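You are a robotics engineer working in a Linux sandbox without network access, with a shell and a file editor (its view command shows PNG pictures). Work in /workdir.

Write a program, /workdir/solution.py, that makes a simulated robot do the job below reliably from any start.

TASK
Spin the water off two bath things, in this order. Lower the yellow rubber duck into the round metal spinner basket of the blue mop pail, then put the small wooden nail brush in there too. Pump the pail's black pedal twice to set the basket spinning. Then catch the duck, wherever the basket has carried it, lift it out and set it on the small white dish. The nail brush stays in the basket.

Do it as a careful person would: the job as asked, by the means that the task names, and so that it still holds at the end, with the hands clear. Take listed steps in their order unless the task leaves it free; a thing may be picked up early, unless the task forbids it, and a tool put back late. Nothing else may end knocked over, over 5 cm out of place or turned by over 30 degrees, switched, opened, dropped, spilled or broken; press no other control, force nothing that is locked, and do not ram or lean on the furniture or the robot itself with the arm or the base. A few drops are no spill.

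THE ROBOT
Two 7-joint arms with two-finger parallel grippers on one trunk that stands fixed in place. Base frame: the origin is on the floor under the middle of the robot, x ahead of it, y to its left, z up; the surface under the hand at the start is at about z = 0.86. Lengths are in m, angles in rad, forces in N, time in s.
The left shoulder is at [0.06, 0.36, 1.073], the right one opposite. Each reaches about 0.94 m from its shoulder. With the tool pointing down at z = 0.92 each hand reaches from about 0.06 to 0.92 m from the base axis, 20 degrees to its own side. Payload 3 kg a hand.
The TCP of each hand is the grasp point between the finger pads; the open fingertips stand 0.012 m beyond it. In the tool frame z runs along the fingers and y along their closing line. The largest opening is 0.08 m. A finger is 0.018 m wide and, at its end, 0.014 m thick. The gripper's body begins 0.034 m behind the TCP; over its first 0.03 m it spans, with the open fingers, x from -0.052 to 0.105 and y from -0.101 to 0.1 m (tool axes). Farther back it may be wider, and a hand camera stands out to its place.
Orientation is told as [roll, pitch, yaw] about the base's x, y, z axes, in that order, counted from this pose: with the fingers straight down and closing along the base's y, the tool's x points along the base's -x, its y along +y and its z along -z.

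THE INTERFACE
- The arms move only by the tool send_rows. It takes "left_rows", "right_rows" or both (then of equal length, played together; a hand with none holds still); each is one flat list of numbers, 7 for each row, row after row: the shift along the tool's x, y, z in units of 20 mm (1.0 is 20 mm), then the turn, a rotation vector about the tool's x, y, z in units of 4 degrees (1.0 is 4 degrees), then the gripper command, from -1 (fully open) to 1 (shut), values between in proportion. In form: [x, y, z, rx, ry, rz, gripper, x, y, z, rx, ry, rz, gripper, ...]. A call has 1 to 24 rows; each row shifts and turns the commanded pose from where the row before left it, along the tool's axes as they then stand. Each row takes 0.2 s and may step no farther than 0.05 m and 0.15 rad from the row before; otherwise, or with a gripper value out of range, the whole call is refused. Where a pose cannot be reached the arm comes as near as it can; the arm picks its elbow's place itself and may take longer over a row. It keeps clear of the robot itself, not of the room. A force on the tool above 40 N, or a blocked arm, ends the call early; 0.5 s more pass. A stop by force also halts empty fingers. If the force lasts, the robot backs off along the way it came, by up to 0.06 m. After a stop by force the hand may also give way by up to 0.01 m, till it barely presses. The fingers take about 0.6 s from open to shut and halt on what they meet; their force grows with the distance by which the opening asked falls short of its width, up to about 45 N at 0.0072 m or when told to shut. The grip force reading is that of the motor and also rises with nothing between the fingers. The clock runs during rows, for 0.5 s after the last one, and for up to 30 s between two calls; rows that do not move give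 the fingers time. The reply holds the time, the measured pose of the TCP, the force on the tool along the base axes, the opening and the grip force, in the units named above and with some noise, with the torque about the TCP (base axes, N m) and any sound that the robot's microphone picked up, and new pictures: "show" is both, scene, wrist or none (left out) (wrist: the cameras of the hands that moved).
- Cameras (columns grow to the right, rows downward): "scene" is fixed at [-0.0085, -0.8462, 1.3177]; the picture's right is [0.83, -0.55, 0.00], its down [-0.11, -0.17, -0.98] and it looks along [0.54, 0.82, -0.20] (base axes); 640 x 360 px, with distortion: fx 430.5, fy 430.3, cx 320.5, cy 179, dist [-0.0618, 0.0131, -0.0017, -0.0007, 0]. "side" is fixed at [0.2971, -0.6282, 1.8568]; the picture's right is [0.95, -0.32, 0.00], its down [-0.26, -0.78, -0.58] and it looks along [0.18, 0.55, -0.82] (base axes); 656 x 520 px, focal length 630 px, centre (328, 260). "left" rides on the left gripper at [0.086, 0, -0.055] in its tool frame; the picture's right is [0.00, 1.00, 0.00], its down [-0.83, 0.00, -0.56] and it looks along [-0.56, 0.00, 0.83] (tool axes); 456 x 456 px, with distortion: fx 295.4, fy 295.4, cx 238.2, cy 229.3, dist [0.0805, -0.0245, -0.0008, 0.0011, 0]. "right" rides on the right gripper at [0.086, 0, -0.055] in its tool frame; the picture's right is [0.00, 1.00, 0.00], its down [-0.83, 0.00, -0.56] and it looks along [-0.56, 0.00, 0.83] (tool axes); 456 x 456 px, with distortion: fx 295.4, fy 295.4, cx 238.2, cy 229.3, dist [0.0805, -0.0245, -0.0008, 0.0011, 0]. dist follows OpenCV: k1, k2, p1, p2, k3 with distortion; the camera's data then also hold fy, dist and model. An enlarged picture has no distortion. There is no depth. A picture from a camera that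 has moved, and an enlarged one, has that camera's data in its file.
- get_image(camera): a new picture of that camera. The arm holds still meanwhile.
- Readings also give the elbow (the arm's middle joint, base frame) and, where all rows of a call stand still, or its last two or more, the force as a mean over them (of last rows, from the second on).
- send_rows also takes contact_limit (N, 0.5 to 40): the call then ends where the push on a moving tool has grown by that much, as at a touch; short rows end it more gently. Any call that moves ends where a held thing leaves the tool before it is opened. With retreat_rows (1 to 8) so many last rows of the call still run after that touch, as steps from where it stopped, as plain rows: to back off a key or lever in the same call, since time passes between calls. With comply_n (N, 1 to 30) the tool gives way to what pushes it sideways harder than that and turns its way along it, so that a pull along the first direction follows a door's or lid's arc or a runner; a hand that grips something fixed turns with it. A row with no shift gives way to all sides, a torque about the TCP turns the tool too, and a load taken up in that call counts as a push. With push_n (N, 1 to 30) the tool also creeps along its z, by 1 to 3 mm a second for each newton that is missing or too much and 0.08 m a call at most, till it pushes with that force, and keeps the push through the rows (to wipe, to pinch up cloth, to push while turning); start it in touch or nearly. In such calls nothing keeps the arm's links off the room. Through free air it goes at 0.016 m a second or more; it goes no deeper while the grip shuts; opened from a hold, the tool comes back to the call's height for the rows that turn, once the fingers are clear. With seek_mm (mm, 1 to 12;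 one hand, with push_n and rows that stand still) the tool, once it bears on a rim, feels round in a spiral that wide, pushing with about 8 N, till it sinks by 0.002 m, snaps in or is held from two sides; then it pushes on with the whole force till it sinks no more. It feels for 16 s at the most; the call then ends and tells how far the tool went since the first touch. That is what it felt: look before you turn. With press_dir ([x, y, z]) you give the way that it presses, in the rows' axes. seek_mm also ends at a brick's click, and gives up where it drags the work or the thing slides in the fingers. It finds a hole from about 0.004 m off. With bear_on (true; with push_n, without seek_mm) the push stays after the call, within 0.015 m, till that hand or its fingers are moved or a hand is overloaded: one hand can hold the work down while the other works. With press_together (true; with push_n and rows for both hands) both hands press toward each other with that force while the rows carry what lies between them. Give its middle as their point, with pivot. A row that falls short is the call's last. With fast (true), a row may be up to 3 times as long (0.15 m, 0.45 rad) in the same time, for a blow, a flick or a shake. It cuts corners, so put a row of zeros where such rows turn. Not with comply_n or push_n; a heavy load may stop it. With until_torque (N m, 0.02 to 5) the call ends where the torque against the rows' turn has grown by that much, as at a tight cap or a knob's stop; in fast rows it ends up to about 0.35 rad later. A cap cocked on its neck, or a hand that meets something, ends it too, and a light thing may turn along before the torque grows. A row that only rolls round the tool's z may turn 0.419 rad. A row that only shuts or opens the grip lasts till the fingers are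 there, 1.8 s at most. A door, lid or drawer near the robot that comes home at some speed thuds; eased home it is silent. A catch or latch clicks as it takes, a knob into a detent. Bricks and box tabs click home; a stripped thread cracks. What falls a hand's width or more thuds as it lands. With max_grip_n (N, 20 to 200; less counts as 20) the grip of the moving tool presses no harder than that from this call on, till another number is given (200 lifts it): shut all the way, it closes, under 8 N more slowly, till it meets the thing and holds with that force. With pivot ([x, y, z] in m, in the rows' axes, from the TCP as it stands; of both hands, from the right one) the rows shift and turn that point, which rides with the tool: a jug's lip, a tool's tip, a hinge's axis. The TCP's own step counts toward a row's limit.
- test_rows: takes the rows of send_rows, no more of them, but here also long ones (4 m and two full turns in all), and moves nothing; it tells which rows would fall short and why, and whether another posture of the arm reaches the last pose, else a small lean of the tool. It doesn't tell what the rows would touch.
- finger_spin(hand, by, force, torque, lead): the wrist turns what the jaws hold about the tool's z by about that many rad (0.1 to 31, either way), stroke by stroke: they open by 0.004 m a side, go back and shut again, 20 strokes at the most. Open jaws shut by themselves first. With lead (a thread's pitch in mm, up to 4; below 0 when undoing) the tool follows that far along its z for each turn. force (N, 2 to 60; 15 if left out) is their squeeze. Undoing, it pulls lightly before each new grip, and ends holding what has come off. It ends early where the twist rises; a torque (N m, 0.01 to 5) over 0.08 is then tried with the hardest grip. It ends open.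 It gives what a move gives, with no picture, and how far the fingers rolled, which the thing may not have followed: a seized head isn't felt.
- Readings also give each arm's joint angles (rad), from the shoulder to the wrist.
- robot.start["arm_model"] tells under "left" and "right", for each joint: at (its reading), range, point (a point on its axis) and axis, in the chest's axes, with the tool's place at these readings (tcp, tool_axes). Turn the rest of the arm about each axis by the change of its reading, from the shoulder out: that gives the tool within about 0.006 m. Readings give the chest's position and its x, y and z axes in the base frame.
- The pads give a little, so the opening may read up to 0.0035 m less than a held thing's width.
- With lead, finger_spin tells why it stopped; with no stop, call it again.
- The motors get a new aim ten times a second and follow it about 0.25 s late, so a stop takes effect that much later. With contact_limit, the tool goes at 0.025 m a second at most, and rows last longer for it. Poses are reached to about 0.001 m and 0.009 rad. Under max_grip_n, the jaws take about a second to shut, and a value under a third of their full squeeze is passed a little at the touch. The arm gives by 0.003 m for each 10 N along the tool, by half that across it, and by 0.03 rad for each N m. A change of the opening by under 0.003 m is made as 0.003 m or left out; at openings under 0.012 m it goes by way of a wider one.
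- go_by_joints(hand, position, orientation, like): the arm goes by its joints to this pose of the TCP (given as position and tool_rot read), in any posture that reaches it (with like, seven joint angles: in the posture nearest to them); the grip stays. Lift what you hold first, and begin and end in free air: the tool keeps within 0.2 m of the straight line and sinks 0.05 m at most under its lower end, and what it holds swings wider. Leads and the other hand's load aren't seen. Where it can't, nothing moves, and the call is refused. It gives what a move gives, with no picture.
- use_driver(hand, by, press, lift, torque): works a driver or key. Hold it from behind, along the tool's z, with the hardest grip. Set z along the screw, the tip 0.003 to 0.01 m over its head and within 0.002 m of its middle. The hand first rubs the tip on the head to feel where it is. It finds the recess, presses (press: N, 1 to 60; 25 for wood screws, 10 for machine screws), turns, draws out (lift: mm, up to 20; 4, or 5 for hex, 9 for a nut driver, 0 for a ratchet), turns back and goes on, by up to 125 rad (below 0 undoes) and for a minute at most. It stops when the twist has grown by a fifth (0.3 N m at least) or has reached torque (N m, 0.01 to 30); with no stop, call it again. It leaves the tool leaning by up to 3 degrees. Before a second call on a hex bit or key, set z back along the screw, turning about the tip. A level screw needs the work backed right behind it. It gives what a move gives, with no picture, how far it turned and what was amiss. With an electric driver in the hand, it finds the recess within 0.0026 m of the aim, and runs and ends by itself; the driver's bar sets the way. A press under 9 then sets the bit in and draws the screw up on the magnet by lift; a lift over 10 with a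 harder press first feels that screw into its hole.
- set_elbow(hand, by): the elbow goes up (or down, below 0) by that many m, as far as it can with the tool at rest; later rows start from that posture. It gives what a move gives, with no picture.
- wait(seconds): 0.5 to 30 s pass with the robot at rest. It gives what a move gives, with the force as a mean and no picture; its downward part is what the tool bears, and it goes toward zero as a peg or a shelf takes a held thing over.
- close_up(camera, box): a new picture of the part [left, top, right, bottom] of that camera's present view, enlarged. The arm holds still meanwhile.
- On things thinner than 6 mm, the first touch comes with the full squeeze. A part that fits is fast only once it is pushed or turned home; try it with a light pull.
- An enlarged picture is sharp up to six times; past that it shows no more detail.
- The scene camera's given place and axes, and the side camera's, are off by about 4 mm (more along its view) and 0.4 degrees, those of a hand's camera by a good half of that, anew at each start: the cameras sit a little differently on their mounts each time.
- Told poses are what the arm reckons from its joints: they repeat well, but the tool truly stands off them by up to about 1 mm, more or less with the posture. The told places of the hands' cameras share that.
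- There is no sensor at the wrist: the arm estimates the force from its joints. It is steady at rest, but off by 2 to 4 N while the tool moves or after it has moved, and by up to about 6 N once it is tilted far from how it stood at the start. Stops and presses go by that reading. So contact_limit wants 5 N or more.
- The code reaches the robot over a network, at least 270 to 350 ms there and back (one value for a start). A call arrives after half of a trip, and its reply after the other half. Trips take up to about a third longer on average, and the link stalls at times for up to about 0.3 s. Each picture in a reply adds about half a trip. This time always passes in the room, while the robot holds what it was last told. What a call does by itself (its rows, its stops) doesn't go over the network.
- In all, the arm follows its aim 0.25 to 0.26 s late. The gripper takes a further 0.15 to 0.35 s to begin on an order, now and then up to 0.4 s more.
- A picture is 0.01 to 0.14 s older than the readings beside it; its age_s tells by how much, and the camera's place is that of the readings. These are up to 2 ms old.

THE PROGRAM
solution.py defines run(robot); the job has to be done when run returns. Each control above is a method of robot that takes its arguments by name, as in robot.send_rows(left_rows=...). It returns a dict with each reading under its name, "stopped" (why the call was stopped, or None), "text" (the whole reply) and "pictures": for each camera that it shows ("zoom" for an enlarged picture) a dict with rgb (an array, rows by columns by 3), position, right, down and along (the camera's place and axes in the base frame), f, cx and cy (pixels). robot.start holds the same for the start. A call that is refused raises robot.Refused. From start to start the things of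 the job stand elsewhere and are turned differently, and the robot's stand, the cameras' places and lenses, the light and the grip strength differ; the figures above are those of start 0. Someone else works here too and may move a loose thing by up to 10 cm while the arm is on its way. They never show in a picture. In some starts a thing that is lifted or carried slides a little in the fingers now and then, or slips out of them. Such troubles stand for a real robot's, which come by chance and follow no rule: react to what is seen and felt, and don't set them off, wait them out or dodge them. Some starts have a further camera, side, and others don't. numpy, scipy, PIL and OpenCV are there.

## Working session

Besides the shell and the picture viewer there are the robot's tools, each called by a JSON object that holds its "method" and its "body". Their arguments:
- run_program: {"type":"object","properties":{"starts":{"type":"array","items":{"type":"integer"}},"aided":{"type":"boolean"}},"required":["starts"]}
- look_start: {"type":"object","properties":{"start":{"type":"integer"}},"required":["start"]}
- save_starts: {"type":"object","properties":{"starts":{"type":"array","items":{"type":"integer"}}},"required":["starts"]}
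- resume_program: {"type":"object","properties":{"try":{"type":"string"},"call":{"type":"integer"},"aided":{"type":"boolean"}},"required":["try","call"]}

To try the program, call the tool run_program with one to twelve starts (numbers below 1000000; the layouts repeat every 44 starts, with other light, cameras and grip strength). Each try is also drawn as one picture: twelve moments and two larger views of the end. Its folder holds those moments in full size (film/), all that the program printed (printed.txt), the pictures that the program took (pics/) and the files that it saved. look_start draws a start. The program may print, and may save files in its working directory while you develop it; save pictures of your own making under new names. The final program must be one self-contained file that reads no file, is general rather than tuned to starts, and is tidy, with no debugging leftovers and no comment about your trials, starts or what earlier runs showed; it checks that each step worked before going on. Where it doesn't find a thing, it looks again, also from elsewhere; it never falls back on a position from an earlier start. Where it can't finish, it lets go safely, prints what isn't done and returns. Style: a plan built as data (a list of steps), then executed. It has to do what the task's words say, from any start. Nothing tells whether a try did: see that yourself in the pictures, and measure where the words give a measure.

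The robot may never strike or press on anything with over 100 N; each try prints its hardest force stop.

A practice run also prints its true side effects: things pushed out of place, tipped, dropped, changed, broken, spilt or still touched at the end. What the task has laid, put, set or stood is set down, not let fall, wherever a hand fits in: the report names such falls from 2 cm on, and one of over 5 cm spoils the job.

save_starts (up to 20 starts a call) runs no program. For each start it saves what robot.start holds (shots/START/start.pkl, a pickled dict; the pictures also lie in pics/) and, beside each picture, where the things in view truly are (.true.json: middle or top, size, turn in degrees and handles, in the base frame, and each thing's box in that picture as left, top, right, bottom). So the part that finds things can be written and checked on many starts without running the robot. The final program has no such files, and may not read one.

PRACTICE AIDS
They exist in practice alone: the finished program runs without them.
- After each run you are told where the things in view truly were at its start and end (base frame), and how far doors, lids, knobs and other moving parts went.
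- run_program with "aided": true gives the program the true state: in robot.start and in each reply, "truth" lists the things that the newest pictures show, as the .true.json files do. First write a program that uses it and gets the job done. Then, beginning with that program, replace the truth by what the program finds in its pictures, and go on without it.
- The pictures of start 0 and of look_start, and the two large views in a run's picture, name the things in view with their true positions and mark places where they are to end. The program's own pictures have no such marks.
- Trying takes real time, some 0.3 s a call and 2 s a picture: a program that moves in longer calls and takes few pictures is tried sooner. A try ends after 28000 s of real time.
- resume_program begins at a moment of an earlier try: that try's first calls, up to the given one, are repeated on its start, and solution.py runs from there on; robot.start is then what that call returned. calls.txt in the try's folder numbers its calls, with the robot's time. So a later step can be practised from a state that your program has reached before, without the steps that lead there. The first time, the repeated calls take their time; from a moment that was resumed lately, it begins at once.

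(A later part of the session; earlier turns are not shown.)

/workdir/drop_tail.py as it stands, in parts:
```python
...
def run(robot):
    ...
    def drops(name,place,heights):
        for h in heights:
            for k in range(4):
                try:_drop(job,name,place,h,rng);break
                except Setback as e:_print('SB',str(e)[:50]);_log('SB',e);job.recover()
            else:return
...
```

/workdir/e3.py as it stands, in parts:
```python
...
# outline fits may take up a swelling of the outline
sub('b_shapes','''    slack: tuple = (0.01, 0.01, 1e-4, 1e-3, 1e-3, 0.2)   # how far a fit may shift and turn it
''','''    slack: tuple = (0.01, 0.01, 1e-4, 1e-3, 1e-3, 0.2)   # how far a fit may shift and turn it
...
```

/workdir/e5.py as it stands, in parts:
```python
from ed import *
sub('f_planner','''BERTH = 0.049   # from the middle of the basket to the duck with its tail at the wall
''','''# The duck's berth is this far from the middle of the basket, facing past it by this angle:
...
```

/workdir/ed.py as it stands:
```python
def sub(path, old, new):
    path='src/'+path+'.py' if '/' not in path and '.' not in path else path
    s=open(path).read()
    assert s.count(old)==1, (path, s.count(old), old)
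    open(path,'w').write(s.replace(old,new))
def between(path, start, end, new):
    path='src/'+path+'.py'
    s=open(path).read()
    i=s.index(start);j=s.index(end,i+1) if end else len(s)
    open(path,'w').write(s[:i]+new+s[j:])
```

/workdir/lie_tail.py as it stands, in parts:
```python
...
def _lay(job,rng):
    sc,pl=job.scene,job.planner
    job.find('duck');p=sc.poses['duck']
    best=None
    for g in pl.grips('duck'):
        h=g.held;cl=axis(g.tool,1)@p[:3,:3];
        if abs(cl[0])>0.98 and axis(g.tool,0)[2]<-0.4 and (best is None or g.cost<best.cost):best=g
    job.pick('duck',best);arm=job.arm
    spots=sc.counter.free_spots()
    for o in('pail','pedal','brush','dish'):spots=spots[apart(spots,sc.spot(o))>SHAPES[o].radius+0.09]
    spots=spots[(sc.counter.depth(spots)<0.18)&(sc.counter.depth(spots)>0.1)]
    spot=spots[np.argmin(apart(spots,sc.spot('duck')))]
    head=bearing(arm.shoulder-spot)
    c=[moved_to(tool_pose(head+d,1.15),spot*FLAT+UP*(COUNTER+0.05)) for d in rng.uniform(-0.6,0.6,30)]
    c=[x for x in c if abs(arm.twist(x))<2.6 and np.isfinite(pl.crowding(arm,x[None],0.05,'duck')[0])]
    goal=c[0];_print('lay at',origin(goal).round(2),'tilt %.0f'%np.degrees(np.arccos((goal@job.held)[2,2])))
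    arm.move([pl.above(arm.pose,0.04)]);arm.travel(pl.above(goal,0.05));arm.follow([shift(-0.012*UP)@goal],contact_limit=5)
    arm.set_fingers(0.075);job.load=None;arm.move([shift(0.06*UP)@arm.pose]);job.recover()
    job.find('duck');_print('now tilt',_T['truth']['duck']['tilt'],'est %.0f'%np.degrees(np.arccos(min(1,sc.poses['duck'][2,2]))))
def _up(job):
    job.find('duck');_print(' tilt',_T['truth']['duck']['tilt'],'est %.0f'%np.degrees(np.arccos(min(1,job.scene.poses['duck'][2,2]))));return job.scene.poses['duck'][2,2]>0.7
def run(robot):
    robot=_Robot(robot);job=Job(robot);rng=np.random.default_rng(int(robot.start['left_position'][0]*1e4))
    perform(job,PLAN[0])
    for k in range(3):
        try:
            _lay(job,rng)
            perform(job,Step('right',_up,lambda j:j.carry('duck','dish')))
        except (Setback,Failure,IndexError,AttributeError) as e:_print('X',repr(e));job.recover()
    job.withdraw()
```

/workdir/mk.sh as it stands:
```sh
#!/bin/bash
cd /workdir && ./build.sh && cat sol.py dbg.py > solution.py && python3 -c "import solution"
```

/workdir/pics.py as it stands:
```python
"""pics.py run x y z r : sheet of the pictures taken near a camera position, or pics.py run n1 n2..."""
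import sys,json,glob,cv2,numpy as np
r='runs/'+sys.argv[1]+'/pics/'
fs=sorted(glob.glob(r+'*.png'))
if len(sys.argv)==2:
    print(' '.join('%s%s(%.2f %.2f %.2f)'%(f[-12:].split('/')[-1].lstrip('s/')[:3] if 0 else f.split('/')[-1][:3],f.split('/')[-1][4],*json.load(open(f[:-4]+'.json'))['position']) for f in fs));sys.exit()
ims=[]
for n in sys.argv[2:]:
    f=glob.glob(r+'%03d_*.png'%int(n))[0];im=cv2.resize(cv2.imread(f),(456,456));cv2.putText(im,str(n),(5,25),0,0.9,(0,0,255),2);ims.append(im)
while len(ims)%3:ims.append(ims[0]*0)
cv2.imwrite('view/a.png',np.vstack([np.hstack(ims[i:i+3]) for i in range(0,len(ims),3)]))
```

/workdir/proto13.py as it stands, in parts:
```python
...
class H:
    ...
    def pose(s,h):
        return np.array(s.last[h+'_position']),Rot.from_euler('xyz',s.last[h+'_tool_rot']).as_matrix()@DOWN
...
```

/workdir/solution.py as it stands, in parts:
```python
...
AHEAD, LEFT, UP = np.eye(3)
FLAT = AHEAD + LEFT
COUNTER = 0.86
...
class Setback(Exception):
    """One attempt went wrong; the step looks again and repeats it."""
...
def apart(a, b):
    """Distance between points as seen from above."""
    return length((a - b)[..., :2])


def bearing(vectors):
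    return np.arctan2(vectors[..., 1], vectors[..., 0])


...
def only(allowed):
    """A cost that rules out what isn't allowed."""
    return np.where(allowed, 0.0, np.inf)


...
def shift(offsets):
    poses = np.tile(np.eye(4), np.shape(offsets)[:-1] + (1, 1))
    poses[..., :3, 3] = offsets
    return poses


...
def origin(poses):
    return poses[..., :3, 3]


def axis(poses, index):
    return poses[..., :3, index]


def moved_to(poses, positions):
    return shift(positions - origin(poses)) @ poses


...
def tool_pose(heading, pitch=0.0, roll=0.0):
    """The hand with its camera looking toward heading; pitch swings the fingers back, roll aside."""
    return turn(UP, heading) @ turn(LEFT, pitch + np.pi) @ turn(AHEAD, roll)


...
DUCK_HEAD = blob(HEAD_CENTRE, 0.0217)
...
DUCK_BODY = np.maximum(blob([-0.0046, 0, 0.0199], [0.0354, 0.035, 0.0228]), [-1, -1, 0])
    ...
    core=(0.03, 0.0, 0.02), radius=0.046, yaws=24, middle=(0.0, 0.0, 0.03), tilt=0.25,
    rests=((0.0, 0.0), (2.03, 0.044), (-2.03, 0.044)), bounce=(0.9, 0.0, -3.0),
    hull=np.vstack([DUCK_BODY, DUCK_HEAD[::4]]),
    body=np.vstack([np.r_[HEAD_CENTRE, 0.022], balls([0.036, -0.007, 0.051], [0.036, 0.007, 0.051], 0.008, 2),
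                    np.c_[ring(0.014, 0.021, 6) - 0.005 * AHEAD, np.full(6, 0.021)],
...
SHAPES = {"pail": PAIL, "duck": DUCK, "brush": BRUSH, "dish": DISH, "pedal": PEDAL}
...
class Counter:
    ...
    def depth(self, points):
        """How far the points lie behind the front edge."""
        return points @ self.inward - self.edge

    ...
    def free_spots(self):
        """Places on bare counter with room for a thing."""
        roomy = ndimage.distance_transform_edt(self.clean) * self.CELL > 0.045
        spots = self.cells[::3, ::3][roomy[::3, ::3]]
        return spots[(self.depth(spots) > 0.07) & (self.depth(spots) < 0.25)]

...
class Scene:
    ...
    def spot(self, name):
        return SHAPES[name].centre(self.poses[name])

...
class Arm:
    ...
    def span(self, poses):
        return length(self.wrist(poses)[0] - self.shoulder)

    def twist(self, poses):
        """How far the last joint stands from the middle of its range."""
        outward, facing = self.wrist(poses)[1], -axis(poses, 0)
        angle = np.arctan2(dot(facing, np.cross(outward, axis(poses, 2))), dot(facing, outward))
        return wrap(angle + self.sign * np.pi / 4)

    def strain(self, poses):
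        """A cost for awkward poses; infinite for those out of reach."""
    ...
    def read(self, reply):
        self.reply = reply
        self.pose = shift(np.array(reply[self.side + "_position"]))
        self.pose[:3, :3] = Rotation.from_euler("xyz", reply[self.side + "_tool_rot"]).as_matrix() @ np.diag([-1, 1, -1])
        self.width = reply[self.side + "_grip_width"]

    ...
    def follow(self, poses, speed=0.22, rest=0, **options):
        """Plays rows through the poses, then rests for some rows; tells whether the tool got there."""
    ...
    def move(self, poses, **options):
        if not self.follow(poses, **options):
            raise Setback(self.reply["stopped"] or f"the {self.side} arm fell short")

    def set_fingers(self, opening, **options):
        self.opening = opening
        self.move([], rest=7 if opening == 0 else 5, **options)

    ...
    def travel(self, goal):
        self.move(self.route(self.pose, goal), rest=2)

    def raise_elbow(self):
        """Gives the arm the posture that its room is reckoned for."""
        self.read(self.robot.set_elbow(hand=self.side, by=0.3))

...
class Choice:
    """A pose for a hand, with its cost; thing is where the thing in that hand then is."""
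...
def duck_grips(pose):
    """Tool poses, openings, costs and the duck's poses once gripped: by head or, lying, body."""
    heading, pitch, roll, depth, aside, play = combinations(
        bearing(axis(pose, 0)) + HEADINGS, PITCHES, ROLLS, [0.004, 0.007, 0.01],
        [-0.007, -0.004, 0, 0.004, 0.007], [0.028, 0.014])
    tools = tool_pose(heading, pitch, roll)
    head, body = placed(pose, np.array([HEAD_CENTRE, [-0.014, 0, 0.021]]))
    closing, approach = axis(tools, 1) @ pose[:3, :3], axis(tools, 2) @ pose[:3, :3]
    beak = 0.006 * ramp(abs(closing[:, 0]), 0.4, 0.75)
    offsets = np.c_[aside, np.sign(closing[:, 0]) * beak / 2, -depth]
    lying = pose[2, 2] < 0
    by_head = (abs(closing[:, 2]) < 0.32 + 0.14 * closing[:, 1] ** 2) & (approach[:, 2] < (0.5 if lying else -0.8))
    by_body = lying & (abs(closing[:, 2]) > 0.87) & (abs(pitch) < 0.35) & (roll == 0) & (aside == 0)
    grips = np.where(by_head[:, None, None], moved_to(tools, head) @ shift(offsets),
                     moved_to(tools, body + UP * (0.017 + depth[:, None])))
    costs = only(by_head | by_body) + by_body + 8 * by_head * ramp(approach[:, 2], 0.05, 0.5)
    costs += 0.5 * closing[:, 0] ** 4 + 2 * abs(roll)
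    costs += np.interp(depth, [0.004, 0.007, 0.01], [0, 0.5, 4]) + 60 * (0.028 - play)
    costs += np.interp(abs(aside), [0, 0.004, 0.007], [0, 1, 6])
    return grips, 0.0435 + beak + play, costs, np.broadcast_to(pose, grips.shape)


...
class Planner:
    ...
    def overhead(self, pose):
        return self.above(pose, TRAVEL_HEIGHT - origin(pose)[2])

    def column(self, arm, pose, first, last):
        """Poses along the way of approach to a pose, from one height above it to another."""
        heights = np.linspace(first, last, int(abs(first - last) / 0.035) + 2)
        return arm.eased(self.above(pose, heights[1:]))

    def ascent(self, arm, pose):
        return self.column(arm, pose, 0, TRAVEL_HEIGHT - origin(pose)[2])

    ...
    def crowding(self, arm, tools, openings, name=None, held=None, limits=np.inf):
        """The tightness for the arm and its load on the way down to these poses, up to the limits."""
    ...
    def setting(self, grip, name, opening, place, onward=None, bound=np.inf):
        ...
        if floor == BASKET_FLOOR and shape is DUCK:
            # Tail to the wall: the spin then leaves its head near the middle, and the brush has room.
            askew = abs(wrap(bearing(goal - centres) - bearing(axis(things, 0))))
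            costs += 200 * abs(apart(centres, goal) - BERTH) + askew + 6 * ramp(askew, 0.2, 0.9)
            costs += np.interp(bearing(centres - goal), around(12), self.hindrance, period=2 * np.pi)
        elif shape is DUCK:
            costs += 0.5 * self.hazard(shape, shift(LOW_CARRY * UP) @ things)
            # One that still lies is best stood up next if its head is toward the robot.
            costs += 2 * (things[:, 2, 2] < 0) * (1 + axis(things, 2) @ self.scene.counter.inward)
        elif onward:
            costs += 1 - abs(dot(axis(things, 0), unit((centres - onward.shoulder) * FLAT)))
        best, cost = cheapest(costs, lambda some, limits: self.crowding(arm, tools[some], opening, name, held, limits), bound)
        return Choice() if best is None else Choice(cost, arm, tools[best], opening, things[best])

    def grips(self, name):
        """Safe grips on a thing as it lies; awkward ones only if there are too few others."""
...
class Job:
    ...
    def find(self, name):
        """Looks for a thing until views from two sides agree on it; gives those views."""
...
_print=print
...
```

```bash
cd /workdir && cut -c1-190 runs/034_start24/log.txt | grep -v "mount\|TEXT.*out of reach" | sed -n '22,100p'; python3 pics.py 034_start24
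```

```text
  46.1 #10  look [0.43 0.48 0.88] left c1.4 (0.404 0.478 1.190) head -0 lean 0.12 span 0.45 tw 0.4 op 0.080
  57.8 #13 NOTE dish (0.429 0.478 0.860) yaw 1 up 1.00 ERR -2.0 0.2 score 0.65 edge 0 0.140
  57.8 #13  search 0.56 duck (0.442 0.162 0.860) yaw 107 up 1.00 ERR -2.5 1.7 -0.5 yaw -2 tilt 0 4 views 3.3s
  57.8 #13  look [0.44 0.16 0.88] left c0.0 (0.424 0.180 1.190) head -45 lean 0.12 span 0.48 tw 0.4 op 0.080
  64.6 #14  search 0.65 duck (0.444 0.160 0.860) yaw 107 up 1.00 ERR -0.1 -0.4 -0.5 yaw -2 tilt 0 1 views 0.4s
  64.6 #14  look [0.44 0.16 0.88] left c0.3 (0.462 0.177 1.190) head -135 lean 0.12 span 0.47 tw -1.2 op 0.080
  69.5 #15 NOTE duck (0.444 0.160 0.860) yaw 108 up 1.00 ERR 0.2 -0.2 -0.5 yaw -1 tilt 0 score 0.63 edge 0 0.140
  85.2 #18  lower to 0.070 left -0.0005
  85.2 #18  track 0.53 duck (0.444 0.159 0.860) yaw 111 up 1.00 ERR -0.2 -0.8 -0.5 yaw 2 tilt 0
  89.3 #19  lower to 0.000 left 0.0002
  89.3 #19  track 0.39 duck (0.444 0.159 0.860) yaw 111 up 1.00 ERR 0.0 -0.7 -0.5 yaw 2 tilt 0
  93.1 #20  fingers (0.0,) 0.0472 17.0
  95.1 #21  in hand 0.43 duck (0.444 0.160 0.885) yaw 106 up 1.00 ERR -0.7 -0.5 0.3 yaw -3 tilt 0 held [0.0229 0.0203 0.052 ]
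 106.3 #25  fingers (0.075,) 0.0752 0.1
 109.8 #27  look [0.44 0.16 0.88] left c0.3 (0.465 0.148 1.190) head 150 lean 0.12 span 0.46 tw -2.4 op 0.080
 113.0 #28  search 0.42 duck (0.490 0.187 0.904) yaw 93 up -0.44 ERR -5.1 1.5 -6.6 yaw -3 tilt 90 1 views 0.3s
 113.0 #28  look [0.46 0.19 0.88] left c0.6 (0.446 0.168 1.190) head 45 lean 0.12 span 0.48 tw 2.1 op 0.080
 123.6 #30 NOTE duck (0.495 0.188 0.904) yaw 95 up -0.44 ERR -0.2 1.5 -6.6 yaw -1 tilt 90 score 0.43 edge 0 0.140
 123.6 #30  search 0.43 duck (0.494 0.188 0.904) yaw 94 up -0.44 ERR -1.6 1.4 -6.6 yaw -2 tilt 90 2 views 0.6s
 123.6 #30 NOTE duck (0.495 0.188 0.904) yaw 95 up -0.44 ERR -0.4 1.5 -6.6 yaw -1 tilt 90 score 0.43 edge 0 0.140
 123.6 #30   transfer ('duck', 'dish') [] 22.6 left c1.0 (0.478 0.173 0.916) head -85 lean 0.00 span 0.37 tw -0.3 op 0.071 > left c21.6 (0.440 0.467 0.921) head -75 lean 0.00 span 0.31 tw -0
 123.6 #30   transfer ('duck', 'dish') ['left'] 8.0 right c2.1 (0.442 0.202 0.883) head -160 lean 0.90 span 0.49 tw 1.2 op 0.077 > right c5.9 (0.525 0.226 0.913) head 60 lean 0.60 span 0.56 
 123.6 #30   transfer ('duck', 'dish') [] 0.7 left c0.2 (0.514 0.221 0.917) head -46 lean 0.15 span 0.42 tw 0.3 op 0.071 > left c0.5 (0.445 0.482 0.921) head -0 lean 0.15 span 0.35 tw 0.5 op
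 123.6 #30   transfer ('duck', 'dish') ['right'] 7.7 None > None
 123.6 #30 MOVE ('duck', 'dish') right c2.1 (0.442 0.202 0.883) head -160 lean 0.90 span 0.49 tw 1.2 op 0.077 aside left held [0.045 0.031 0.022] 1.5s
 155.5 #35  lower to 0.070 left -0.0003
 155.5 #35  track 0.42 duck (0.493 0.186 0.904) yaw 97 up -0.44 ERR -1.9 -2.4 -6.6 yaw 1 tilt 90
 159.6 #36  lower to 0.000 left 0.0003
 159.6 #36  track 0.29 duck (0.502 0.200 0.904) yaw 103 up -0.44 ERR 4.1 0.2 -6.6 yaw -8 tilt 90
right: the duck is no longer where it was; trying again
 162.9 #37  look [0.47 0.19 0.88] right c0.6 (0.450 0.204 1.190) head -45 lean 0.12 span 0.67 tw -2.6 op 0.080
 172.4 #39  search 0.65 duck (0.495 0.203 0.904) yaw 113 up -0.44 ERR -0.4 -2.4 -6.6 yaw 2 tilt 90 1 views 0.3s
 172.4 #39  look [0.47 0.19 0.88] right c0.8 (0.489 0.210 1.190) head -135 lean 0.12 span 0.68 tw 2.2 op 0.080
 183.4 #41 NOTE duck (0.494 0.205 0.904) yaw 117 up -0.44 ERR -0.9 -1.8 -6.6 yaw 6 tilt 90 score 0.49 edge 0 0.140
 183.4 #41   transfer ('duck', 'dish') [] 22.6 left c1.0 (0.484 0.184 0.916) head -63 lean 0.00 span 0.37 tw 0.1 op 0.071 > left c21.6 (0.440 0.467 0.921) head -75 lean 0.00 span 0.31 tw -0.
 183.4 #41   transfer ('duck', 'dish') ['left'] 7.9 right c2.2 (0.440 0.200 0.883) head -153 lean 0.90 span 0.48 tw 1.4 op 0.077 > right c5.6 (0.521 0.229 0.919) head 60 lean 0.60 span 0.56 
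 183.4 #41   transfer ('duck', 'dish') [] 0.7 left c0.2 (0.514 0.221 0.917) head -45 lean 0.15 span 0.42 tw 0.3 op 0.071 > left c0.5 (0.445 0.482 0.921) head -0 lean 0.15 span 0.35 tw 0.5 op
 183.4 #41   transfer ('duck', 'dish') ['right'] 7.6 None > None
 183.4 #41 MOVE ('duck', 'dish') right c2.2 (0.440 0.200 0.883) head -153 lean 0.90 span 0.48 tw 1.4 op 0.077 aside left held [0.048 0.019 0.027] 1.7s
 201.8 #44  lower to 0.070 left 0.0006
 201.8 #44  track 0.46 duck (0.495 0.204 0.904) yaw 114 up -0.44 ERR -1.2 -1.4 -6.6 yaw 3 tilt 90
 206.0 #45  lower to 0.000 left -0.0002
 206.0 #45  track 0.37 duck (0.499 0.208 0.904) yaw 119 up -0.44 ERR 3.3 -0.3 -6.6 yaw 4 tilt 90
 209.9 #46  fingers (0.0,) 0.0464 17.7
 212.0 #47  in hand 0.25 duck (0.487 0.199 0.947) yaw 115 up -0.78 ERR -1.6 -0.7 -1.1 yaw -0 tilt 90 held [0.0571 0.0225 0.0082]
 212.0 #47  setting right c21.5 (0.472 0.221 0.891) head 180 lean 0.30 span 0.59 tw 1.3 op 0.062 aside left thing [ 0.1  -0.28  0.04]
 212.0 #47  haul 8:d0.13,r0.37,z0.94 0.0s
 215.1 #48  in hand 0.37 duck (0.530 0.200 0.946) yaw 88 up -0.29 ERR -1.9 -1.2 0.6 yaw -1 tilt 56 held [0.0577 0.0225 0.0085]
 215.1 #48  setting right c21.5 (0.471 0.221 0.891) head 180 lean 0.30 span 0.59 tw 1.3 op 0.062 aside left thing [ 0.1  -0.28  0.04]
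 215.1 #48  haul 2:d0.13,r0.37,z0.94 0.0s
 220.7 #51  lower to 0.020 left 0.0001
 222.5 #52   STOP stopped in row 1 (right hand): the force on the tool changed by as much as was asked; the commanded pose now l
 222.5 #52   off right [ 0.8  0.2 13.3] 0.005 span 0.591 tw 1.31 [0.929, 0.62, 0.073, 1.665, -0.44, 0.735, -1.85] [-0.5, -1.4, 2.1]
right: the hand met something on its way down; trying again
 225.1 #53  look [0.5  0.21 0.88] right c0.6 (0.538 0.146 1.190) head 120 lean 0.03 span 0.69 tw 0.5 op 0.080
 228.0 #54  search 0.18 duck (0.285 0.148 0.904) yaw 140 up -0.44 ERR -269.2 4.7 -293.6 yaw 110 tilt 38 1 views 0.9s
 228.0 #54  look [0.27 0.13 0.88] right c0.0 (0.286 0.109 1.190) head 135 lean 0.12 span 0.55 tw 0.5 op 0.080
 231.8 #55   STOP stopped in row 7 (right hand): the held thing left the tool; the commanded pose is now the measured one
 231.8 #55   TEXT heard: thud
 231.8 #55   off right [13.6  1.9 -0.4] 0.032 span 0.549 tw 0.48 [0.96, -0.091, 0.171, 1.864, -0.091, 1.4, -1.183] [1.4, -2.2, 0.9]
right: the duck slipped out of the fingers; trying again
 234.9 #56  fingers (0.07,) 0.0702 0.0
 234.9 #56  look [0.3  0.08 0.88] right c0.2 (0.286 0.058 1.190) head 45 lean 0.12 span 0.53 tw -1.1 op 0.080
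 238.7 #57  search 0.14 duck (0.278 -0.121 0.904) yaw -118 up -0.44 ERR -82.5 -54.6 849.4 yaw -3 tilt 0 1 views 0.8s
 238.7 #57  look [ 0.3  -0.13  0.88] right c0.5 (0.280 -0.146 1.190) head 30 lean 0.12 span 0.41 tw -1.0 op 0.080
 242.6 #58  look [ 0.3  -0.13  0.88] right c0.9 (0.284 -0.116 1.190) head -45 lean 0.12 span 0.40 tw -2.4 op 0.080
 246.8 #59  look [0.3  0.08 0.88] right c0.2 (0.282 0.088 1.190) head -30 lean 0.12 span 0.52 tw -2.4 op 0.080
 251.1 #60  search 0.15 duck (0.296 0.065 0.860) yaw -80 up 1.00 ERR -93.5 147.0 859.5 yaw 35 tilt 0 1 views 0.8s
 251.1 #60  look [0.3  0.06 0.88] right c0.3 (0.284 0.043 1.190) head 60 lean 0.12 span 0.52 tw -0.8 op 0.080
 256.5 #61  look [ 0.48 -0.15  0.98] right c0.0 (0.481 -0.149 1.190) head 30 lean 0.12 span 0.53 tw -0.7 op 0.080
 261.2 #62  search 0.86 pail (0.480 -0.150 0.860) yaw -0 up 1.00 ERR -0.4 0.2 1 views 0.1s
 261.2 #62  look [ 0.48 -0.15  0.98] right c0.2 (0.479 -0.148 1.190) head 120 lean 0.12 span 0.50 tw 0.9 op 0.080
 265.6 #63 NOTE pail (0.479 -0.150 0.861) yaw -0 up 1.00 ERR -1.1 -0.1 score 0.89 edge 0 0.139
 265.6 #63  search 0.02 duck (0.496 -0.163 0.978) yaw 105 up 1.00 ERR 106.5 -81.2 977.5 yaw -140 tilt 0 2 views 0.6s
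 265.6 #63  look [0.48 0.1  0.88] right c0.0 (0.498 0.083 1.190) head 135 lean 0.12 span 0.63 tw 0.8 op 0.080
 269.0 #64  search 0.00 none 1 views 0.0s
 269.0 #64  look [ 0.48 -0.15  0.98] right c0.3 (0.477 -0.151 1.190) head -150 lean 0.12 span 0.47 tw 2.4 op 0.080
 273.7 #65  search 0.85 pail (0.479 -0.151 0.860) yaw 0 up 1.00 ERR -1.4 -0.8 1 views 0.1s
 273.7 #65  look [ 0.48 -0.15  0.98] right c0.4 (0.480 -0.150 1.190) head 30 lean 0.12 span 0.53 tw -0.7 op 0.080
000l(0.42 0.22 1.41) 000r(0.39 -0.25 1.42) 000s(0.17 0.14 2.08) 000s(-0.16 -0.48 2.21) 002l(0.42 -0.11 1.25) 004l(0.52 -0.08 1.25) 005l(0.26 -0.24 1.21) 010r(0.44 -0.44 1.25) 012r(0.55 -0.02 1.25) 014r(0.59 0.12 1.25) 015r(0.43 0.14 1.21) 020l(0.33 0.48 1.25) 022l(0.37 0.23 1.25) 024l(0.52 0.23 1.25) 028l(0.54 0.22 1.00) 030l(0.54 0.21 0.93) 033l(0.53 0.21 0.95) 042l(0.53 0.11 1.25) 046l(0.39 0.11 1.25) 053r(0.45 0.21 1.05) 055r(0.45 0.21 0.98) 059r(0.40 0.26 1.25) 062r(0.54 0.27 1.26) 066r(0.45 0.21 1.05) 068r(0.45 0.20 0.98) 070r(0.45 0.20 1.01) 071r(0.54 0.22 1.01) 075r(0.54 0.22 0.99) 078r(0.58 0.07 1.24) 080r(0.35 0.05 1.25) 082r(0.23 0.00 1.25) 083r(0.21 -0.19 1.25) 085r(0.23 -0.06 1.25) 086r(0.21 0.13 1.25) 087r(0.24 -0.03 1.25) 089r(0.41 -0.19 1.25) 090r(0.52 -0.22 1.25) 091r(0.55 0.03 1.25) 092r(0.54 -0.11 1.25) 095r(0.41 -0.19 1.25) 096r(0.36 0.15 1.22) 097r(0.31 0.26 1.21) 099r(0.38 -0.37 1.25) 100r(0.41 -0.53 1.25) 101r(0.23 0.00 1.26) 102r(0.21 -0.19 1.25) 104r(0.23 -0.06 1.25) 105r(0.21 0.13 1.26) 106r(0.24 -0.02 1.25) 107r(0.41 -0.19 1.25) 109r(0.52 -0.22 1.25) 110r(0.55 0.03 1.25) 111r(0.54 -0.11 1.25) 114r(0.41 -0.19 1.25) 115r(0.36 0.14 1.23) 116r(0.31 0.26 1.21) 117r(0.38 -0.37 1.25) 118r(0.41 -0.53 1.25) 120r(0.23 0.00 1.25) 121r(0.37 -0.07 1.25) 122r(0.38 0.15 1.25) 123r(0.55 -0.13 1.25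) 125r(0.50 -0.22 1.25) 126r(0.53 0.01 1.25) 127r(0.41 -0.17 1.25) 128r(0.46 -0.08 1.25) 129r(0.27 0.23 1.22) 131r(0.31 0.26 1.21) 132r(0.38 -0.37 1.26) 133r(0.41 -0.53 1.25)
```

```bash
cd /workdir && python3 pics.py 034_start24 42 46 55 68 70 75
```

```text
(no output)
```

View /workdir/view/a.png

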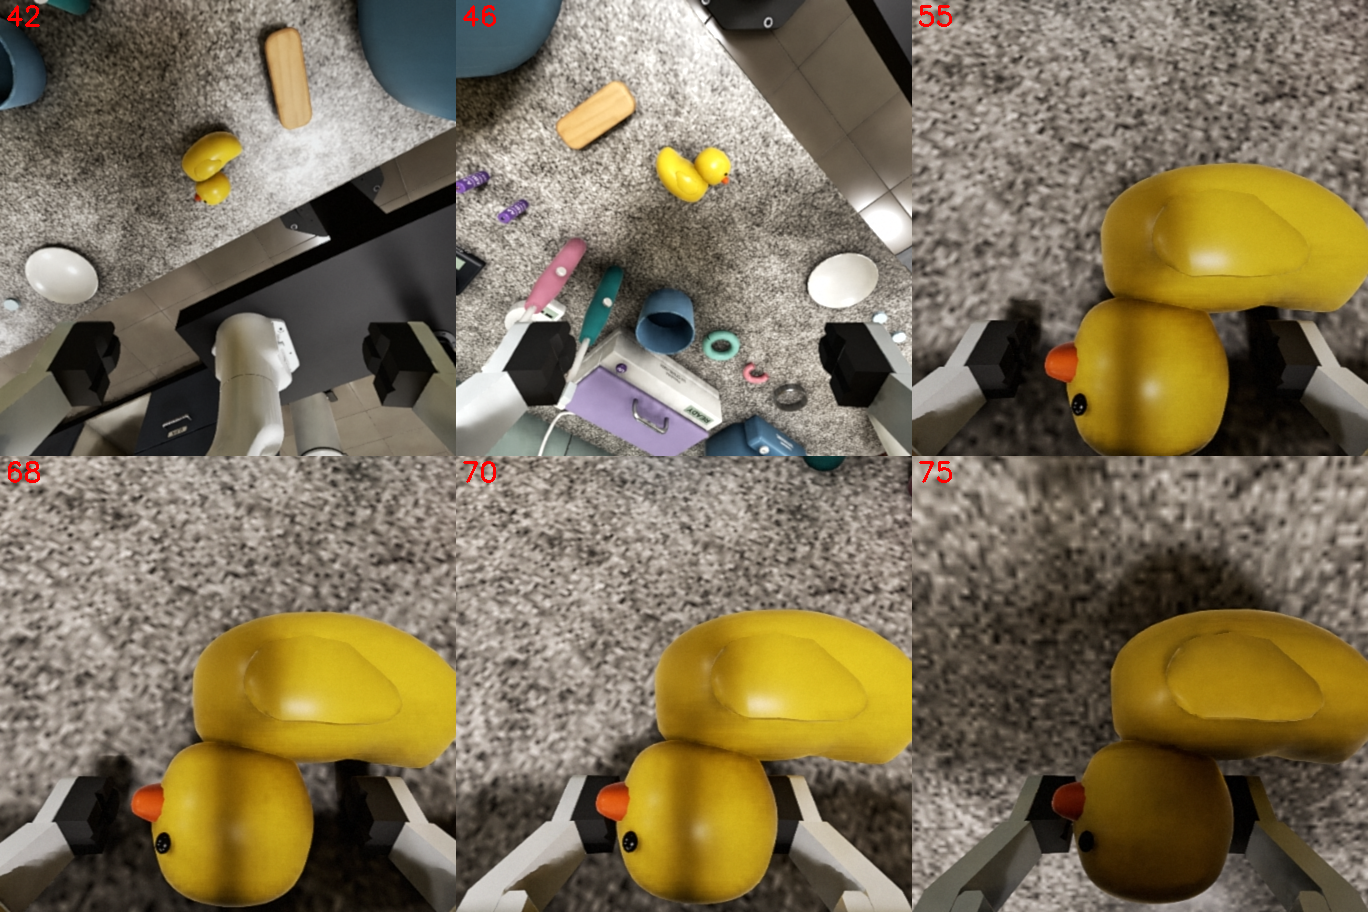

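```bash
cd /workdir && python3 - <<'E'
from ed import *
sub('b_shapes','''    rests=((0.0, 0.0), (2.03, 0.044), (-2.03, 0.044)), bounce=(0.9, 0.0, -3.0),
    hull=np.vstack([DUCK_BODY, DUCK_HEAD[::4]]),
''','''    rests=((0.0, 0.0), (1.57, 0.034), (-1.57, 0.034), (2.05, 0.044), (-2.05, 0.044)),
    hull=np.vstack([DUCK_BODY, DUCK_HEAD[::4]]), bounce=(0.9, 0.0, -3.0),
''')
sub('f_planner','lying = pose[2, 2] < 0\n','lying = pose[2, 2] < 0.3\n')
sub('f_planner','(things[:, 2, 2] < 0) *','(things[:, 2, 2] < 0.3) *')
sub('lie_tail.py','def _up(job):\n','def _up(job):\n    if job.load:return False\n')
sub('lie_tail.py','tool_pose(head+d,1.15)','tool_pose(head+d,rng.choice([1.15,1.3]))')
sub('lie_tail.py','''    for g in pl.grips('duck'):
''','''    T,O,C,_=duck_grips(p);m=(abs((axis(T,1)@p[:3,:3])[:,0])>0.98)&(T[:,2,0]<-0.4)&(C<2)
    for g in [Choice(c,a,t,o,p) for a in job.arms for t,o,c in zip(T[m],O[m],C[m]+a.strain(T[m])+pl.crowding(a,T[m],O[m],'duck')) if c<np.inf]:
''')
E
./mk.sh && cat lie_tail.py >> solution.py
```

```text
(no output)
```

{"method": "run_program", "body": {"starts": [1,24], "aided": true}}

```text
start 1: the program ran to its end; ended at 343 s after 71 calls; force stops 0; side effects: rubber duck is still touched; picture: runs/035_start1/film.png
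truly, at the start (base frame, m): rubber duck middle [0.441, 0.127, 0.898], turned 32.0 degrees; mop spinner basket top [0.53, -0.2, 0.978], turned 1.0 degrees; nail brush middle [0.568, 0.301, 0.877], turned 14.0 degrees; mop pail pedal middle [0.53, -0.417, 0.956], turned to -0.0 degrees (shut 0.0, open 42.0); tablet dish middle [0.604, 0.419, 0.867], turned -178.0 degrees; mop spinner basket middle [0.53, -0.2, 1.001], turned to 1.3 degrees (shut 0.0, open 360.0); spin mop pail middle [0.53, -0.21, 0.98], turned 0.0 degrees; toothbrush button middle [0.708, 0.17, 0.945], slid to -0.0 (shut 0.0, open 0.004); toothbrush button middle [0.708, 0.1, 0.945], slid to -0.0 (shut 0.0, open 0.004)
truly, at the end (base frame, m): rubber duck middle [0.323, -0.594, 1.233], turned -132.0 degrees; mop spinner basket top [0.548, -0.202, 0.978], turned -4.0 degrees; nail brush middle [0.568, 0.301, 0.877], turned 14.0 degrees; mop pail pedal middle [0.527, -0.417, 0.956], turned to -0.0 degrees (shut 0.0, open 42.0); tablet dish middle [0.604, 0.419, 0.867], turned -178.0 degrees; cleaning tablet middle [0.48, 0.6, 0.863], turned -90.0 degrees; cleaning tablet middle [0.48, 0.54, 0.863], turned -90.0 degrees; water jug middle [0.555, 0.77, 0.93], turned 180.0 degrees
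truly, parts that move: mop pail pedal turns from 0 (shut) to 42 (open) degrees: -0 at the start, -0 to -0 on the way, -0 at the end; mop spinner basket turns from 0 (shut) to 360 (open) degrees: 1.3 at the start, 1.3 to 1.3 on the way, 1.3 at the end; toothbrush button slides from 0 (shut) to 4 (open) mm: -0 at the start, -0 to -0 on the way, -0 at the end; brush washer switch slides from 0 (shut) to 14 (open) mm: 0 at the start, 0 to 0 on the way, 0 at the end; steriliser start button slides from 0 (shut) to 4 (open) mm: -0 at the start, -0 to -0 on the way, -0 at the end; steriliser lid turns from 0 (shut) to 100 (open) degrees: -0 at the start, -0 to -0 on the way, -0 at the end; nail polish drawer slides from 0 (shut) to 370 (open) mm: 0 at the start, 0 to 0 on the way, 0 at the end; mop spinner basket turns from 0 (shut) to 360 (open) degrees: 1.9 at the start, 1.9 to 1.9 on the way, 1.9 at the end
lay at [0.5  0.14 0.91] tilt 101
X Setback('stopped in row 11 (right hand): the arm was blocked; the commanded pose is now the measured one')
X Failure('the duck was not found')
X Failure('the duck was not found')

start 24: the program ran to its end; ended at 289 s after 70 calls; force stops 0; side effects: rubber duck is still touched; picture: runs/035_start24/film.png
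truly, at the start (base frame, m): rubber duck middle [0.444, 0.16, 0.898], turned 109.0 degrees; mop spinner basket top [0.48, -0.15, 0.978], turned 1.0 degrees; nail brush middle [0.5, 0.065, 0.877], turned 166.0 degrees; mop pail pedal middle [0.48, -0.367, 0.956], turned to -0.0 degrees (shut 0.0, open 42.0); tablet dish middle [0.431, 0.478, 0.867], turned 3.0 degrees; mop spinner basket middle [0.48, -0.15, 1.001], turned to 1.3 degrees (shut 0.0, open 360.0); toothbrush button middle [0.658, 0.22, 0.945], slid to -0.0 (shut 0.0, open 0.004); toothbrush button middle [0.658, 0.15, 0.945], slid to -0.0 (shut 0.0, open 0.004)
truly, at the end (base frame, m): rubber duck middle [0.295, 0.623, 1.23], turned -46.0 degrees; mop spinner basket top [0.48, -0.15, 0.978], turned 1.0 degrees; nail brush middle [0.5, 0.065, 0.877], turned 166.0 degrees; mop pail pedal middle [0.48, -0.367, 0.956], turned to -0.0 degrees (shut 0.0, open 42.0); tablet dish middle [0.431, 0.478, 0.867], turned 3.0 degrees; cleaning tablet middle [0.43, 0.59, 0.863], turned -90.0 degrees; cleaning tablet middle [0.43, 0.65, 0.863], turned -90.0 degrees; small jug middle [0.498, -0.793, 0.908], turned -150.0 degrees; water jug middle [0.505, 0.82, 0.93], turned 180.0 degrees
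truly, parts that move: mop pail pedal turns from 0 (shut) to 42 (open) degrees: -0 at the start, -0 to -0 on the way, -0 at the end; mop spinner basket turns from 0 (shut) to 360 (open) degrees: 1.3 at the start, 1.3 to 1.3 on the way, 1.3 at the end; toothbrush button slides from 0 (shut) to 4 (open) mm: -0 at the start, -0 to -0 on the way, -0 at the end; brush washer switch slides from 0 (shut) to 14 (open) mm: 0 at the start, 0 to 0 on the way, 0 at the end; steriliser start button slides from 0 (shut) to 4 (open) mm: -0 at the start, -0 to -0 on the way, -0 at the end; nail polish drawer slides from 0 (shut) to 370 (open) mm: 0 at the start, 0 to 0 on the way, 0 at the end; toothbrush drawer slides from 0 (shut) to 370 (open) mm: 0 at the start, 0 to 0 on the way, 0 at the end; ultrasonic start button slides from 0 (shut) to 4 (open) mm: -0 at the start, -0 to -0 on the way, -0 at the end
X Setback('the duck is no longer where it was')
lay at [0.5  0.23 0.91] tilt 91
now tilt 90 est 90
 tilt 90 est 90
 tilt 0 est 0
lay at [0.5  0.35 0.91] tilt 100
X Setback('the left arm fell short')
```

```bash
cd /workdir && cut -c1-190 runs/035_start24/log.txt | grep -v "mount\|TEXT.*out of reach\| look \|transfer\|search" | sed -n '16,70p'; grep -A8 "lay at\|fingers (0.0,)" runs/035_start1/log.txt | cut -c1-200 | head -20
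```

```text
 129.9 #27  fingers (0.0,) 0.0472 17.9
 132.2 #28  in hand 0.54 duck (0.528 0.184 0.885) yaw 106 up 1.00 ERR -1.1 0.8 -0.2 yaw 1 tilt 0 held [ 0.0228 -0.0188  0.0524]
 147.2 #33  fingers (0.075,) 0.0752 0.1
 158.4 #37 NOTE duck (0.545 0.269 0.894) yaw -65 up 0.00 ERR -0.4 -1.8 0.0 yaw -0 tilt 90 score 0.60 edge 0 0.149
 158.4 #37 NOTE duck (0.545 0.269 0.894) yaw -65 up 0.00 ERR -0.4 -1.8 0.0 yaw -0 tilt 90 score 0.60 edge 0 0.149
 158.4 #37 MOVE ('duck', 'dish') right c1.2 (0.503 0.228 0.897) head 40 lean 0.60 span 0.55 tw -1.1 op 0.077 aside None held [-0.046  0.005  0.036] 1.0s
 183.8 #41  lower to 0.070 left 0.0004
 183.8 #41  track 0.63 duck (0.543 0.269 0.894) yaw -66 up 0.00 ERR -2.6 -0.9 0.0 yaw -1 tilt 90
 188.0 #42  lower to 0.000 left -0.0003
 188.0 #42  track 0.24 duck (0.542 0.270 0.894) yaw -66 up 0.00 ERR -3.2 -0.2 0.0 yaw -1 tilt 90
 191.9 #43  fingers (0.0,) 0.0466 17.8
 194.1 #44  in hand 0.13 duck (0.548 0.271 0.915) yaw -66 up 0.01 ERR 1.3 0.7 -3.6 yaw -3 tilt 90 held [-0.046   0.0042  0.0406]
 194.1 #44  setting right c2.4 (0.410 0.478 0.922) head -90 lean 0.98 span 0.70 tw 2.3 op 0.063 aside None thing [-0.    -0.     0.004]
 194.1 #44  haul 31:d0.08,r0.63,z0.97 0.0s
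 202.9 #46   swivel 29 right [0.932, 1.141, 0.382, 0.923, -1.248, 0.26, -2.491] [0.3, -1.2, 1.0]
 202.9 #46  in hand 0.26 duck (0.431 0.476 0.910) yaw 159 up 1.00 ERR -0.1 3.9 -2.5 yaw -0 tilt 3 held [-0.0461  0.0038  0.0407]
 202.9 #46  track 0.40 dish (0.430 0.476 0.860) yaw -2 up 1.00 ERR -0.6 -1.7
 202.9 #46  setting right c2.1 (0.410 0.478 0.922) head -90 lean 0.98 span 0.70 tw 2.3 op 0.063 aside None thing [-0.    -0.     0.004]
 202.9 #46  haul 2:d0.08,r0.63,z0.97 0.0s
 204.8 #47   swivel 29 right [0.941, 1.15, 0.379, 0.908, -1.244, 0.271, -2.484] [1.3, -0.2, 0.4]
 208.3 #49   swivel 19 right [1.045, 1.162, 0.152, 0.904, -1.051, 0.176, -2.503] [0.9, 0.0, 2.0]
 208.3 #49  lower to 0.020 left -0.0002
 208.3 #49  track 0.39 dish (0.430 0.475 0.860) yaw -2 up 1.00 ERR -0.9 -3.2
 210.4 #50   swivel 20 right [1.051, 1.215, 0.145, 0.86, -1.049, 0.166, -2.496] [0.7, 0.4, 2.0]
 210.4 #50  lower to -0.001 left -0.0001
 212.7 #51  fingers (0.0626,) 0.0626 0.1
 214.3 #52   swivel 20 right [1.03, 1.133, 0.188, 0.922, -1.028, 0.199, -2.543] [1.2, -1.0, 1.5]
 236.4 #58 NOTE duck (0.433 0.471 0.864) yaw 159 up 1.00 ERR -0.5 0.1 -0.5 yaw 1 tilt 0 score 0.61 edge 0 0.139
 236.4 #58 NOTE duck (0.433 0.471 0.864) yaw 159 up 1.00 ERR -0.5 0.1 -0.5 yaw 1 tilt 0 score 0.61 edge 0 0.139
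 247.1 #59   swivel -48 left [0.784, -0.773, -0.937, 2.136, -0.171, 1.684, -1.883] [0.9, 2.4, -0.8]
 258.0 #61  lower to 0.070 left 0.0001
 258.0 #61  track 0.61 duck (0.433 0.470 0.864) yaw 159 up 1.00 ERR -0.9 -0.5 -0.5 yaw 1 tilt 0
 262.1 #62  lower to 0.000 left -0.0001
 262.1 #62  track 0.55 duck (0.432 0.469 0.864) yaw 160 up 1.00 ERR -1.7 -1.5 -0.5 yaw 2 tilt 0
 265.8 #63  fingers (0.0,) 0.0472 18.3
 267.9 #64  in hand 0.59 duck (0.434 0.470 0.890) yaw 157 up 1.00 ERR 0.1 -0.9 0.2 yaw -1 tilt 1 held [0.0217 0.0198 0.0522]
 273.5 #66   off left [-21.1  36.4   6.8] 0.614 span 0.237 tw 2.42 [1.14, -0.745, -1.405, 3.032, 0.154, -0.48, -3.637] [0.5, 3.6, -1.0]
 273.5 #66   swivel -42 left [1.14, -0.745, -1.405, 3.032, 0.154, -0.48, -3.637] [0.5, 3.6, -1.0]
  88.5 #18  fingers (0.0,) 0.0467 21.9
  90.5 #19  in hand 0.30 duck (0.441 0.128 0.883) yaw 32 up 1.00 ERR -0.4 0.4 0.3 yaw -1 tilt 2 held [0.0257 0.0257 0.0489]
  96.6 #21   STOP stopped in row 11 (right hand): the arm was blocked; the commanded pose is now the measured one
  96.6 #21   TEXT the right forearm leant on something, up to 99 N
  96.6 #21   off right [-22.   -0.5  12.2] 1.158 span 0.457 tw 1.20 [0.192, 0.429, 0.564, 2.018, -1.775, 0.023, -0.496] [-1.3, 1.0, 1.6]
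  96.6 #21   swivel 19 right [0.192, 0.429, 0.564, 2.018, -1.775, 0.023, -0.496] [-1.3, 1.0, 1.6]
  98.8 #22  look [0.49 0.15 0.88] right c0.4 (0.469 0.146 1.190) head -0 lean 0.12 span 0.67 tw -1.7 op 0.080
 106.0 #24   mount [-0.7  0.7 -2.3] [-0.8 -0.3  0.3] 24 6671 0.1s
 106.0 #24  search 0.25 duck (0.548 0.316 0.860) yaw 107 up 1.00 ERR 91.3 148.5 -277.5 yaw -165 tilt 32 1 views 1.4s
```

```bash
cd /workdir && python3 - <<'E'
from ed import *
s=open('lie_tail.py').read()
i=s.index("    spots=sc.counter.free_spots()");j=s.index("    arm.set_fingers(0.075)")
s=s[:i]+'''    spots=sc.counter.free_spots()
    for o in('pail','pedal','brush','dish'):spots=spots[apart(spots,sc.spot(o))>SHAPES[o].radius+0.085]
    spots=spots[(sc.counter.depth(spots)<0.19)&(sc.counter.depth(spots)>0.1)]
    arm.move(pl.ascent(arm,arm.pose))
    c=np.array([moved_to(tool_pose(bearing(arm.shoulder-spot)+d,1.25),spot*FLAT+UP*(COUNTER+0.045)) for spot in spots for d in(-0.4,-0.2,0.2,0.4)])
    cost=pl.crowding(arm,c,0.05,'duck')+only((abs(arm.twist(c))<2.6)&(arm.span(c)>0.33)&(arm.span(c)<0.69))+rng.uniform(0,0.3,len(c))
    if cost.min()>1.5:
        arm.move(pl.column(arm,best.tool,0.25,0.0));arm.set_fingers(0.07);job.load=None;raise Setback('no spot')
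    goal=c[cost.argmin()];_print('lay at',origin(goal).round(2),'tilt %.0f'%np.degrees(np.arccos((goal@job.held)[2,2])))
    arm.travel(pl.overhead(goal));arm.raise_elbow();arm.move(pl.column(arm,goal,0.25,0.05));arm.follow([shift(-0.015*UP)@goal],contact_limit=5)
'''+s[j:]
s=s.replace("    job.find('duck');p=","    assert not job.load\n    job.find('duck');p=").replace("-0.4)&(C<2)","-0.5)&(C<2)").replace("for k in range(3):","for k in range(4):")
open('lie_tail.py','w').write(s)
E
./mk.sh && cat lie_tail.py >> solution.py
```

```text
(no output)
```

{"method": "run_program", "body": {"starts": [1,16], "aided": true}}

```text
start 1: the program crashed; ended at 125 s after 28 calls; force stops 0; side effects: rubber duck is still touched; picture: runs/036_start1/film.png
truly, at the start (base frame, m): rubber duck middle [0.441, 0.127, 0.898], turned 32.0 degrees; mop spinner basket top [0.53, -0.2, 0.978], turned 1.0 degrees; nail brush middle [0.568, 0.301, 0.877], turned 14.0 degrees; mop pail pedal middle [0.53, -0.417, 0.956], turned to -0.0 degrees (shut 0.0, open 42.0); tablet dish middle [0.604, 0.419, 0.867], turned -178.0 degrees; mop spinner basket middle [0.53, -0.2, 1.001], turned to 1.3 degrees (shut 0.0, open 360.0); spin mop pail middle [0.53, -0.21, 0.98], turned 0.0 degrees; toothbrush button middle [0.708, 0.17, 0.945], slid to -0.0 (shut 0.0, open 0.004); toothbrush button middle [0.708, 0.1, 0.945], slid to -0.0 (shut 0.0, open 0.004)
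truly, at the end (base frame, m): rubber duck middle [0.581, 0.175, 1.191], turned -91.0 degrees; mop spinner basket top [0.53, -0.2, 0.978], turned 1.0 degrees; nail brush middle [0.568, 0.301, 0.877], turned 14.0 degrees; mop pail pedal middle [0.53, -0.417, 0.956], turned to -0.0 degrees (shut 0.0, open 42.0); tablet dish middle [0.604, 0.419, 0.867], turned -178.0 degrees; electric toothbrush middle [0.725, 0.17, 0.966], turned -90.0 degrees; electric toothbrush middle [0.725, 0.1, 0.966], turned -90.0 degrees; retainer cup middle [0.72, 0.28, 0.888], turned -90.0 degrees; rechargeable battery middle [0.72, 0.01, 0.884], turned -90.0 degrees; steriliser start button middle [0.816, 0.275, 0.923], slid to -0.0 (shut 0.0, open 0.004); rechargeable battery middle [0.72, -0.045, 0.884], turned -90.0 degrees; mop spinner basket middle [0.53, -0.2, 1.001], turned to 1.3 degrees (shut 0.0, open 360.0); teething ring middle [0.71, 0.4, 0.868], turned -90.0 degrees
truly, parts that move: mop pail pedal turns from 0 (shut) to 42 (open) degrees: -0 at the start, -0 to -0 on the way, -0 at the end; mop spinner basket turns from 0 (shut) to 360 (open) degrees: 1.3 at the start, 1.3 to 1.3 on the way, 1.3 at the end; toothbrush button slides from 0 (shut) to 4 (open) mm: -0 at the start, -0 to -0 on the way, -0 at the end; brush washer switch slides from 0 (shut) to 14 (open) mm: 0 at the start, 0 to 0 on the way, 0 at the end; steriliser start button slides from 0 (shut) to 4 (open) mm: -0 at the start, -0 to -0 on the way, -0 at the end; nail polish drawer slides from 0 (shut) to 370 (open) mm: 0 at the start, 0 to 0 on the way, 0 at the end
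lay at [0.56 0.14 0.9 ] tilt 106
X Setback('the left arm fell short')
Traceback (most recent call last):
  File "solution.py", line 1788, in run
    _lay(job,rng)
    ~~~~^^^^^^^^^
  File "solution.py", line 1760, in _lay
    assert not job.load
           ^^^^^^^^^^^^
AssertionError

start 16: the program ran to its end; ended at 264 s after 65 calls; force stops 0; side effects: none; picture: runs/036_start16/film.png
truly, at the start (base frame, m): rubber duck middle [0.459, 0.214, 0.898], turned 120.0 degrees; mop spinner basket top [0.43, -0.1, 0.978], turned 1.0 degrees; nail brush middle [0.403, 0.104, 0.877], turned 148.0 degrees; mop pail pedal middle [0.43, -0.317, 0.956], turned to -0.0 degrees (shut 0.0, open 42.0); tablet dish middle [0.477, 0.434, 0.867], turned 74.0 degrees; mop spinner basket middle [0.43, -0.1, 1.001], turned to 1.3 degrees (shut 0.0, open 360.0); toothbrush button middle [0.608, 0.2, 0.945], slid to -0.0 (shut 0.0, open 0.004); toothbrush button middle [0.608, 0.27, 0.945], slid to -0.0 (shut 0.0, open 0.004); spin mop pail middle [0.43, -0.11, 0.98], turned 0.0 degrees; electric toothbrush middle [0.625, 0.2, 0.966], turned -90.0 degrees; electric toothbrush middle [0.625, 0.27, 0.966], turned -90.0 degrees; eye drops bottle middle [0.966, 0.271, 1.312], turned -64.0 degrees
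truly, at the end (base frame, m): rubber duck middle [0.457, 0.213, 0.898], turned 120.0 degrees; mop spinner basket top [0.43, -0.1, 0.978], turned 1.0 degrees; nail brush middle [0.403, 0.104, 0.877], turned 148.0 degrees; mop pail pedal middle [0.43, -0.317, 0.956], turned to -0.0 degrees (shut 0.0, open 42.0); tablet dish middle [0.477, 0.434, 0.867], turned 74.0 degrees; cleaning tablet middle [0.38, 0.64, 0.863], turned -90.0 degrees; small jug middle [0.448, -0.743, 0.908], turned -150.0 degrees; cleaning tablet middle [0.38, 0.7, 0.863], turned -90.0 degrees; monday lid middle [0.415, -0.812, 0.88], turned to -0.0 degrees (shut 0.0, open 110.0); water jug middle [0.455, 0.87, 0.93], turned 180.0 degrees; tuesday lid middle [0.415, -0.848, 0.88], turned to -0.0 degrees (shut 0.0, open 110.0)
truly, parts that move: mop pail pedal turns from 0 (shut) to 42 (open) degrees: -0 at the start, -0 to -0 on the way, -0 at the end; mop spinner basket turns from 0 (shut) to 360 (open) degrees: 1.3 at the start, 1.3 to 1.3 on the way, 1.3 at the end; toothbrush button slides from 0 (shut) to 4 (open) mm: -0 at the start, -0 to -0 on the way, -0 at the end; brush washer switch slides from 0 (shut) to 14 (open) mm: 0 at the start, 0 to 0 on the way, 0 at the end; monday lid turns from 0 (shut) to 110 (open) degrees: -0 at the start, -0 to -0 on the way, -0 at the end; tuesday lid turns from 0 (shut) to 110 (open) degrees: -0 at the start, -0 to -0 on the way, -0 at the end; steriliser start button slides from 0 (shut) to 4 (open) mm: -0 at the start, -0 to -0 on the way, -0 at the end; steriliser lid turns from 0 (shut) to 100 (open) degrees: -0 at the start, -0 to -0 on the way, -0 at the end
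X Setback('no spot')
X Setback('no spot')
X Setback('no spot')
X Setback('no spot')
```

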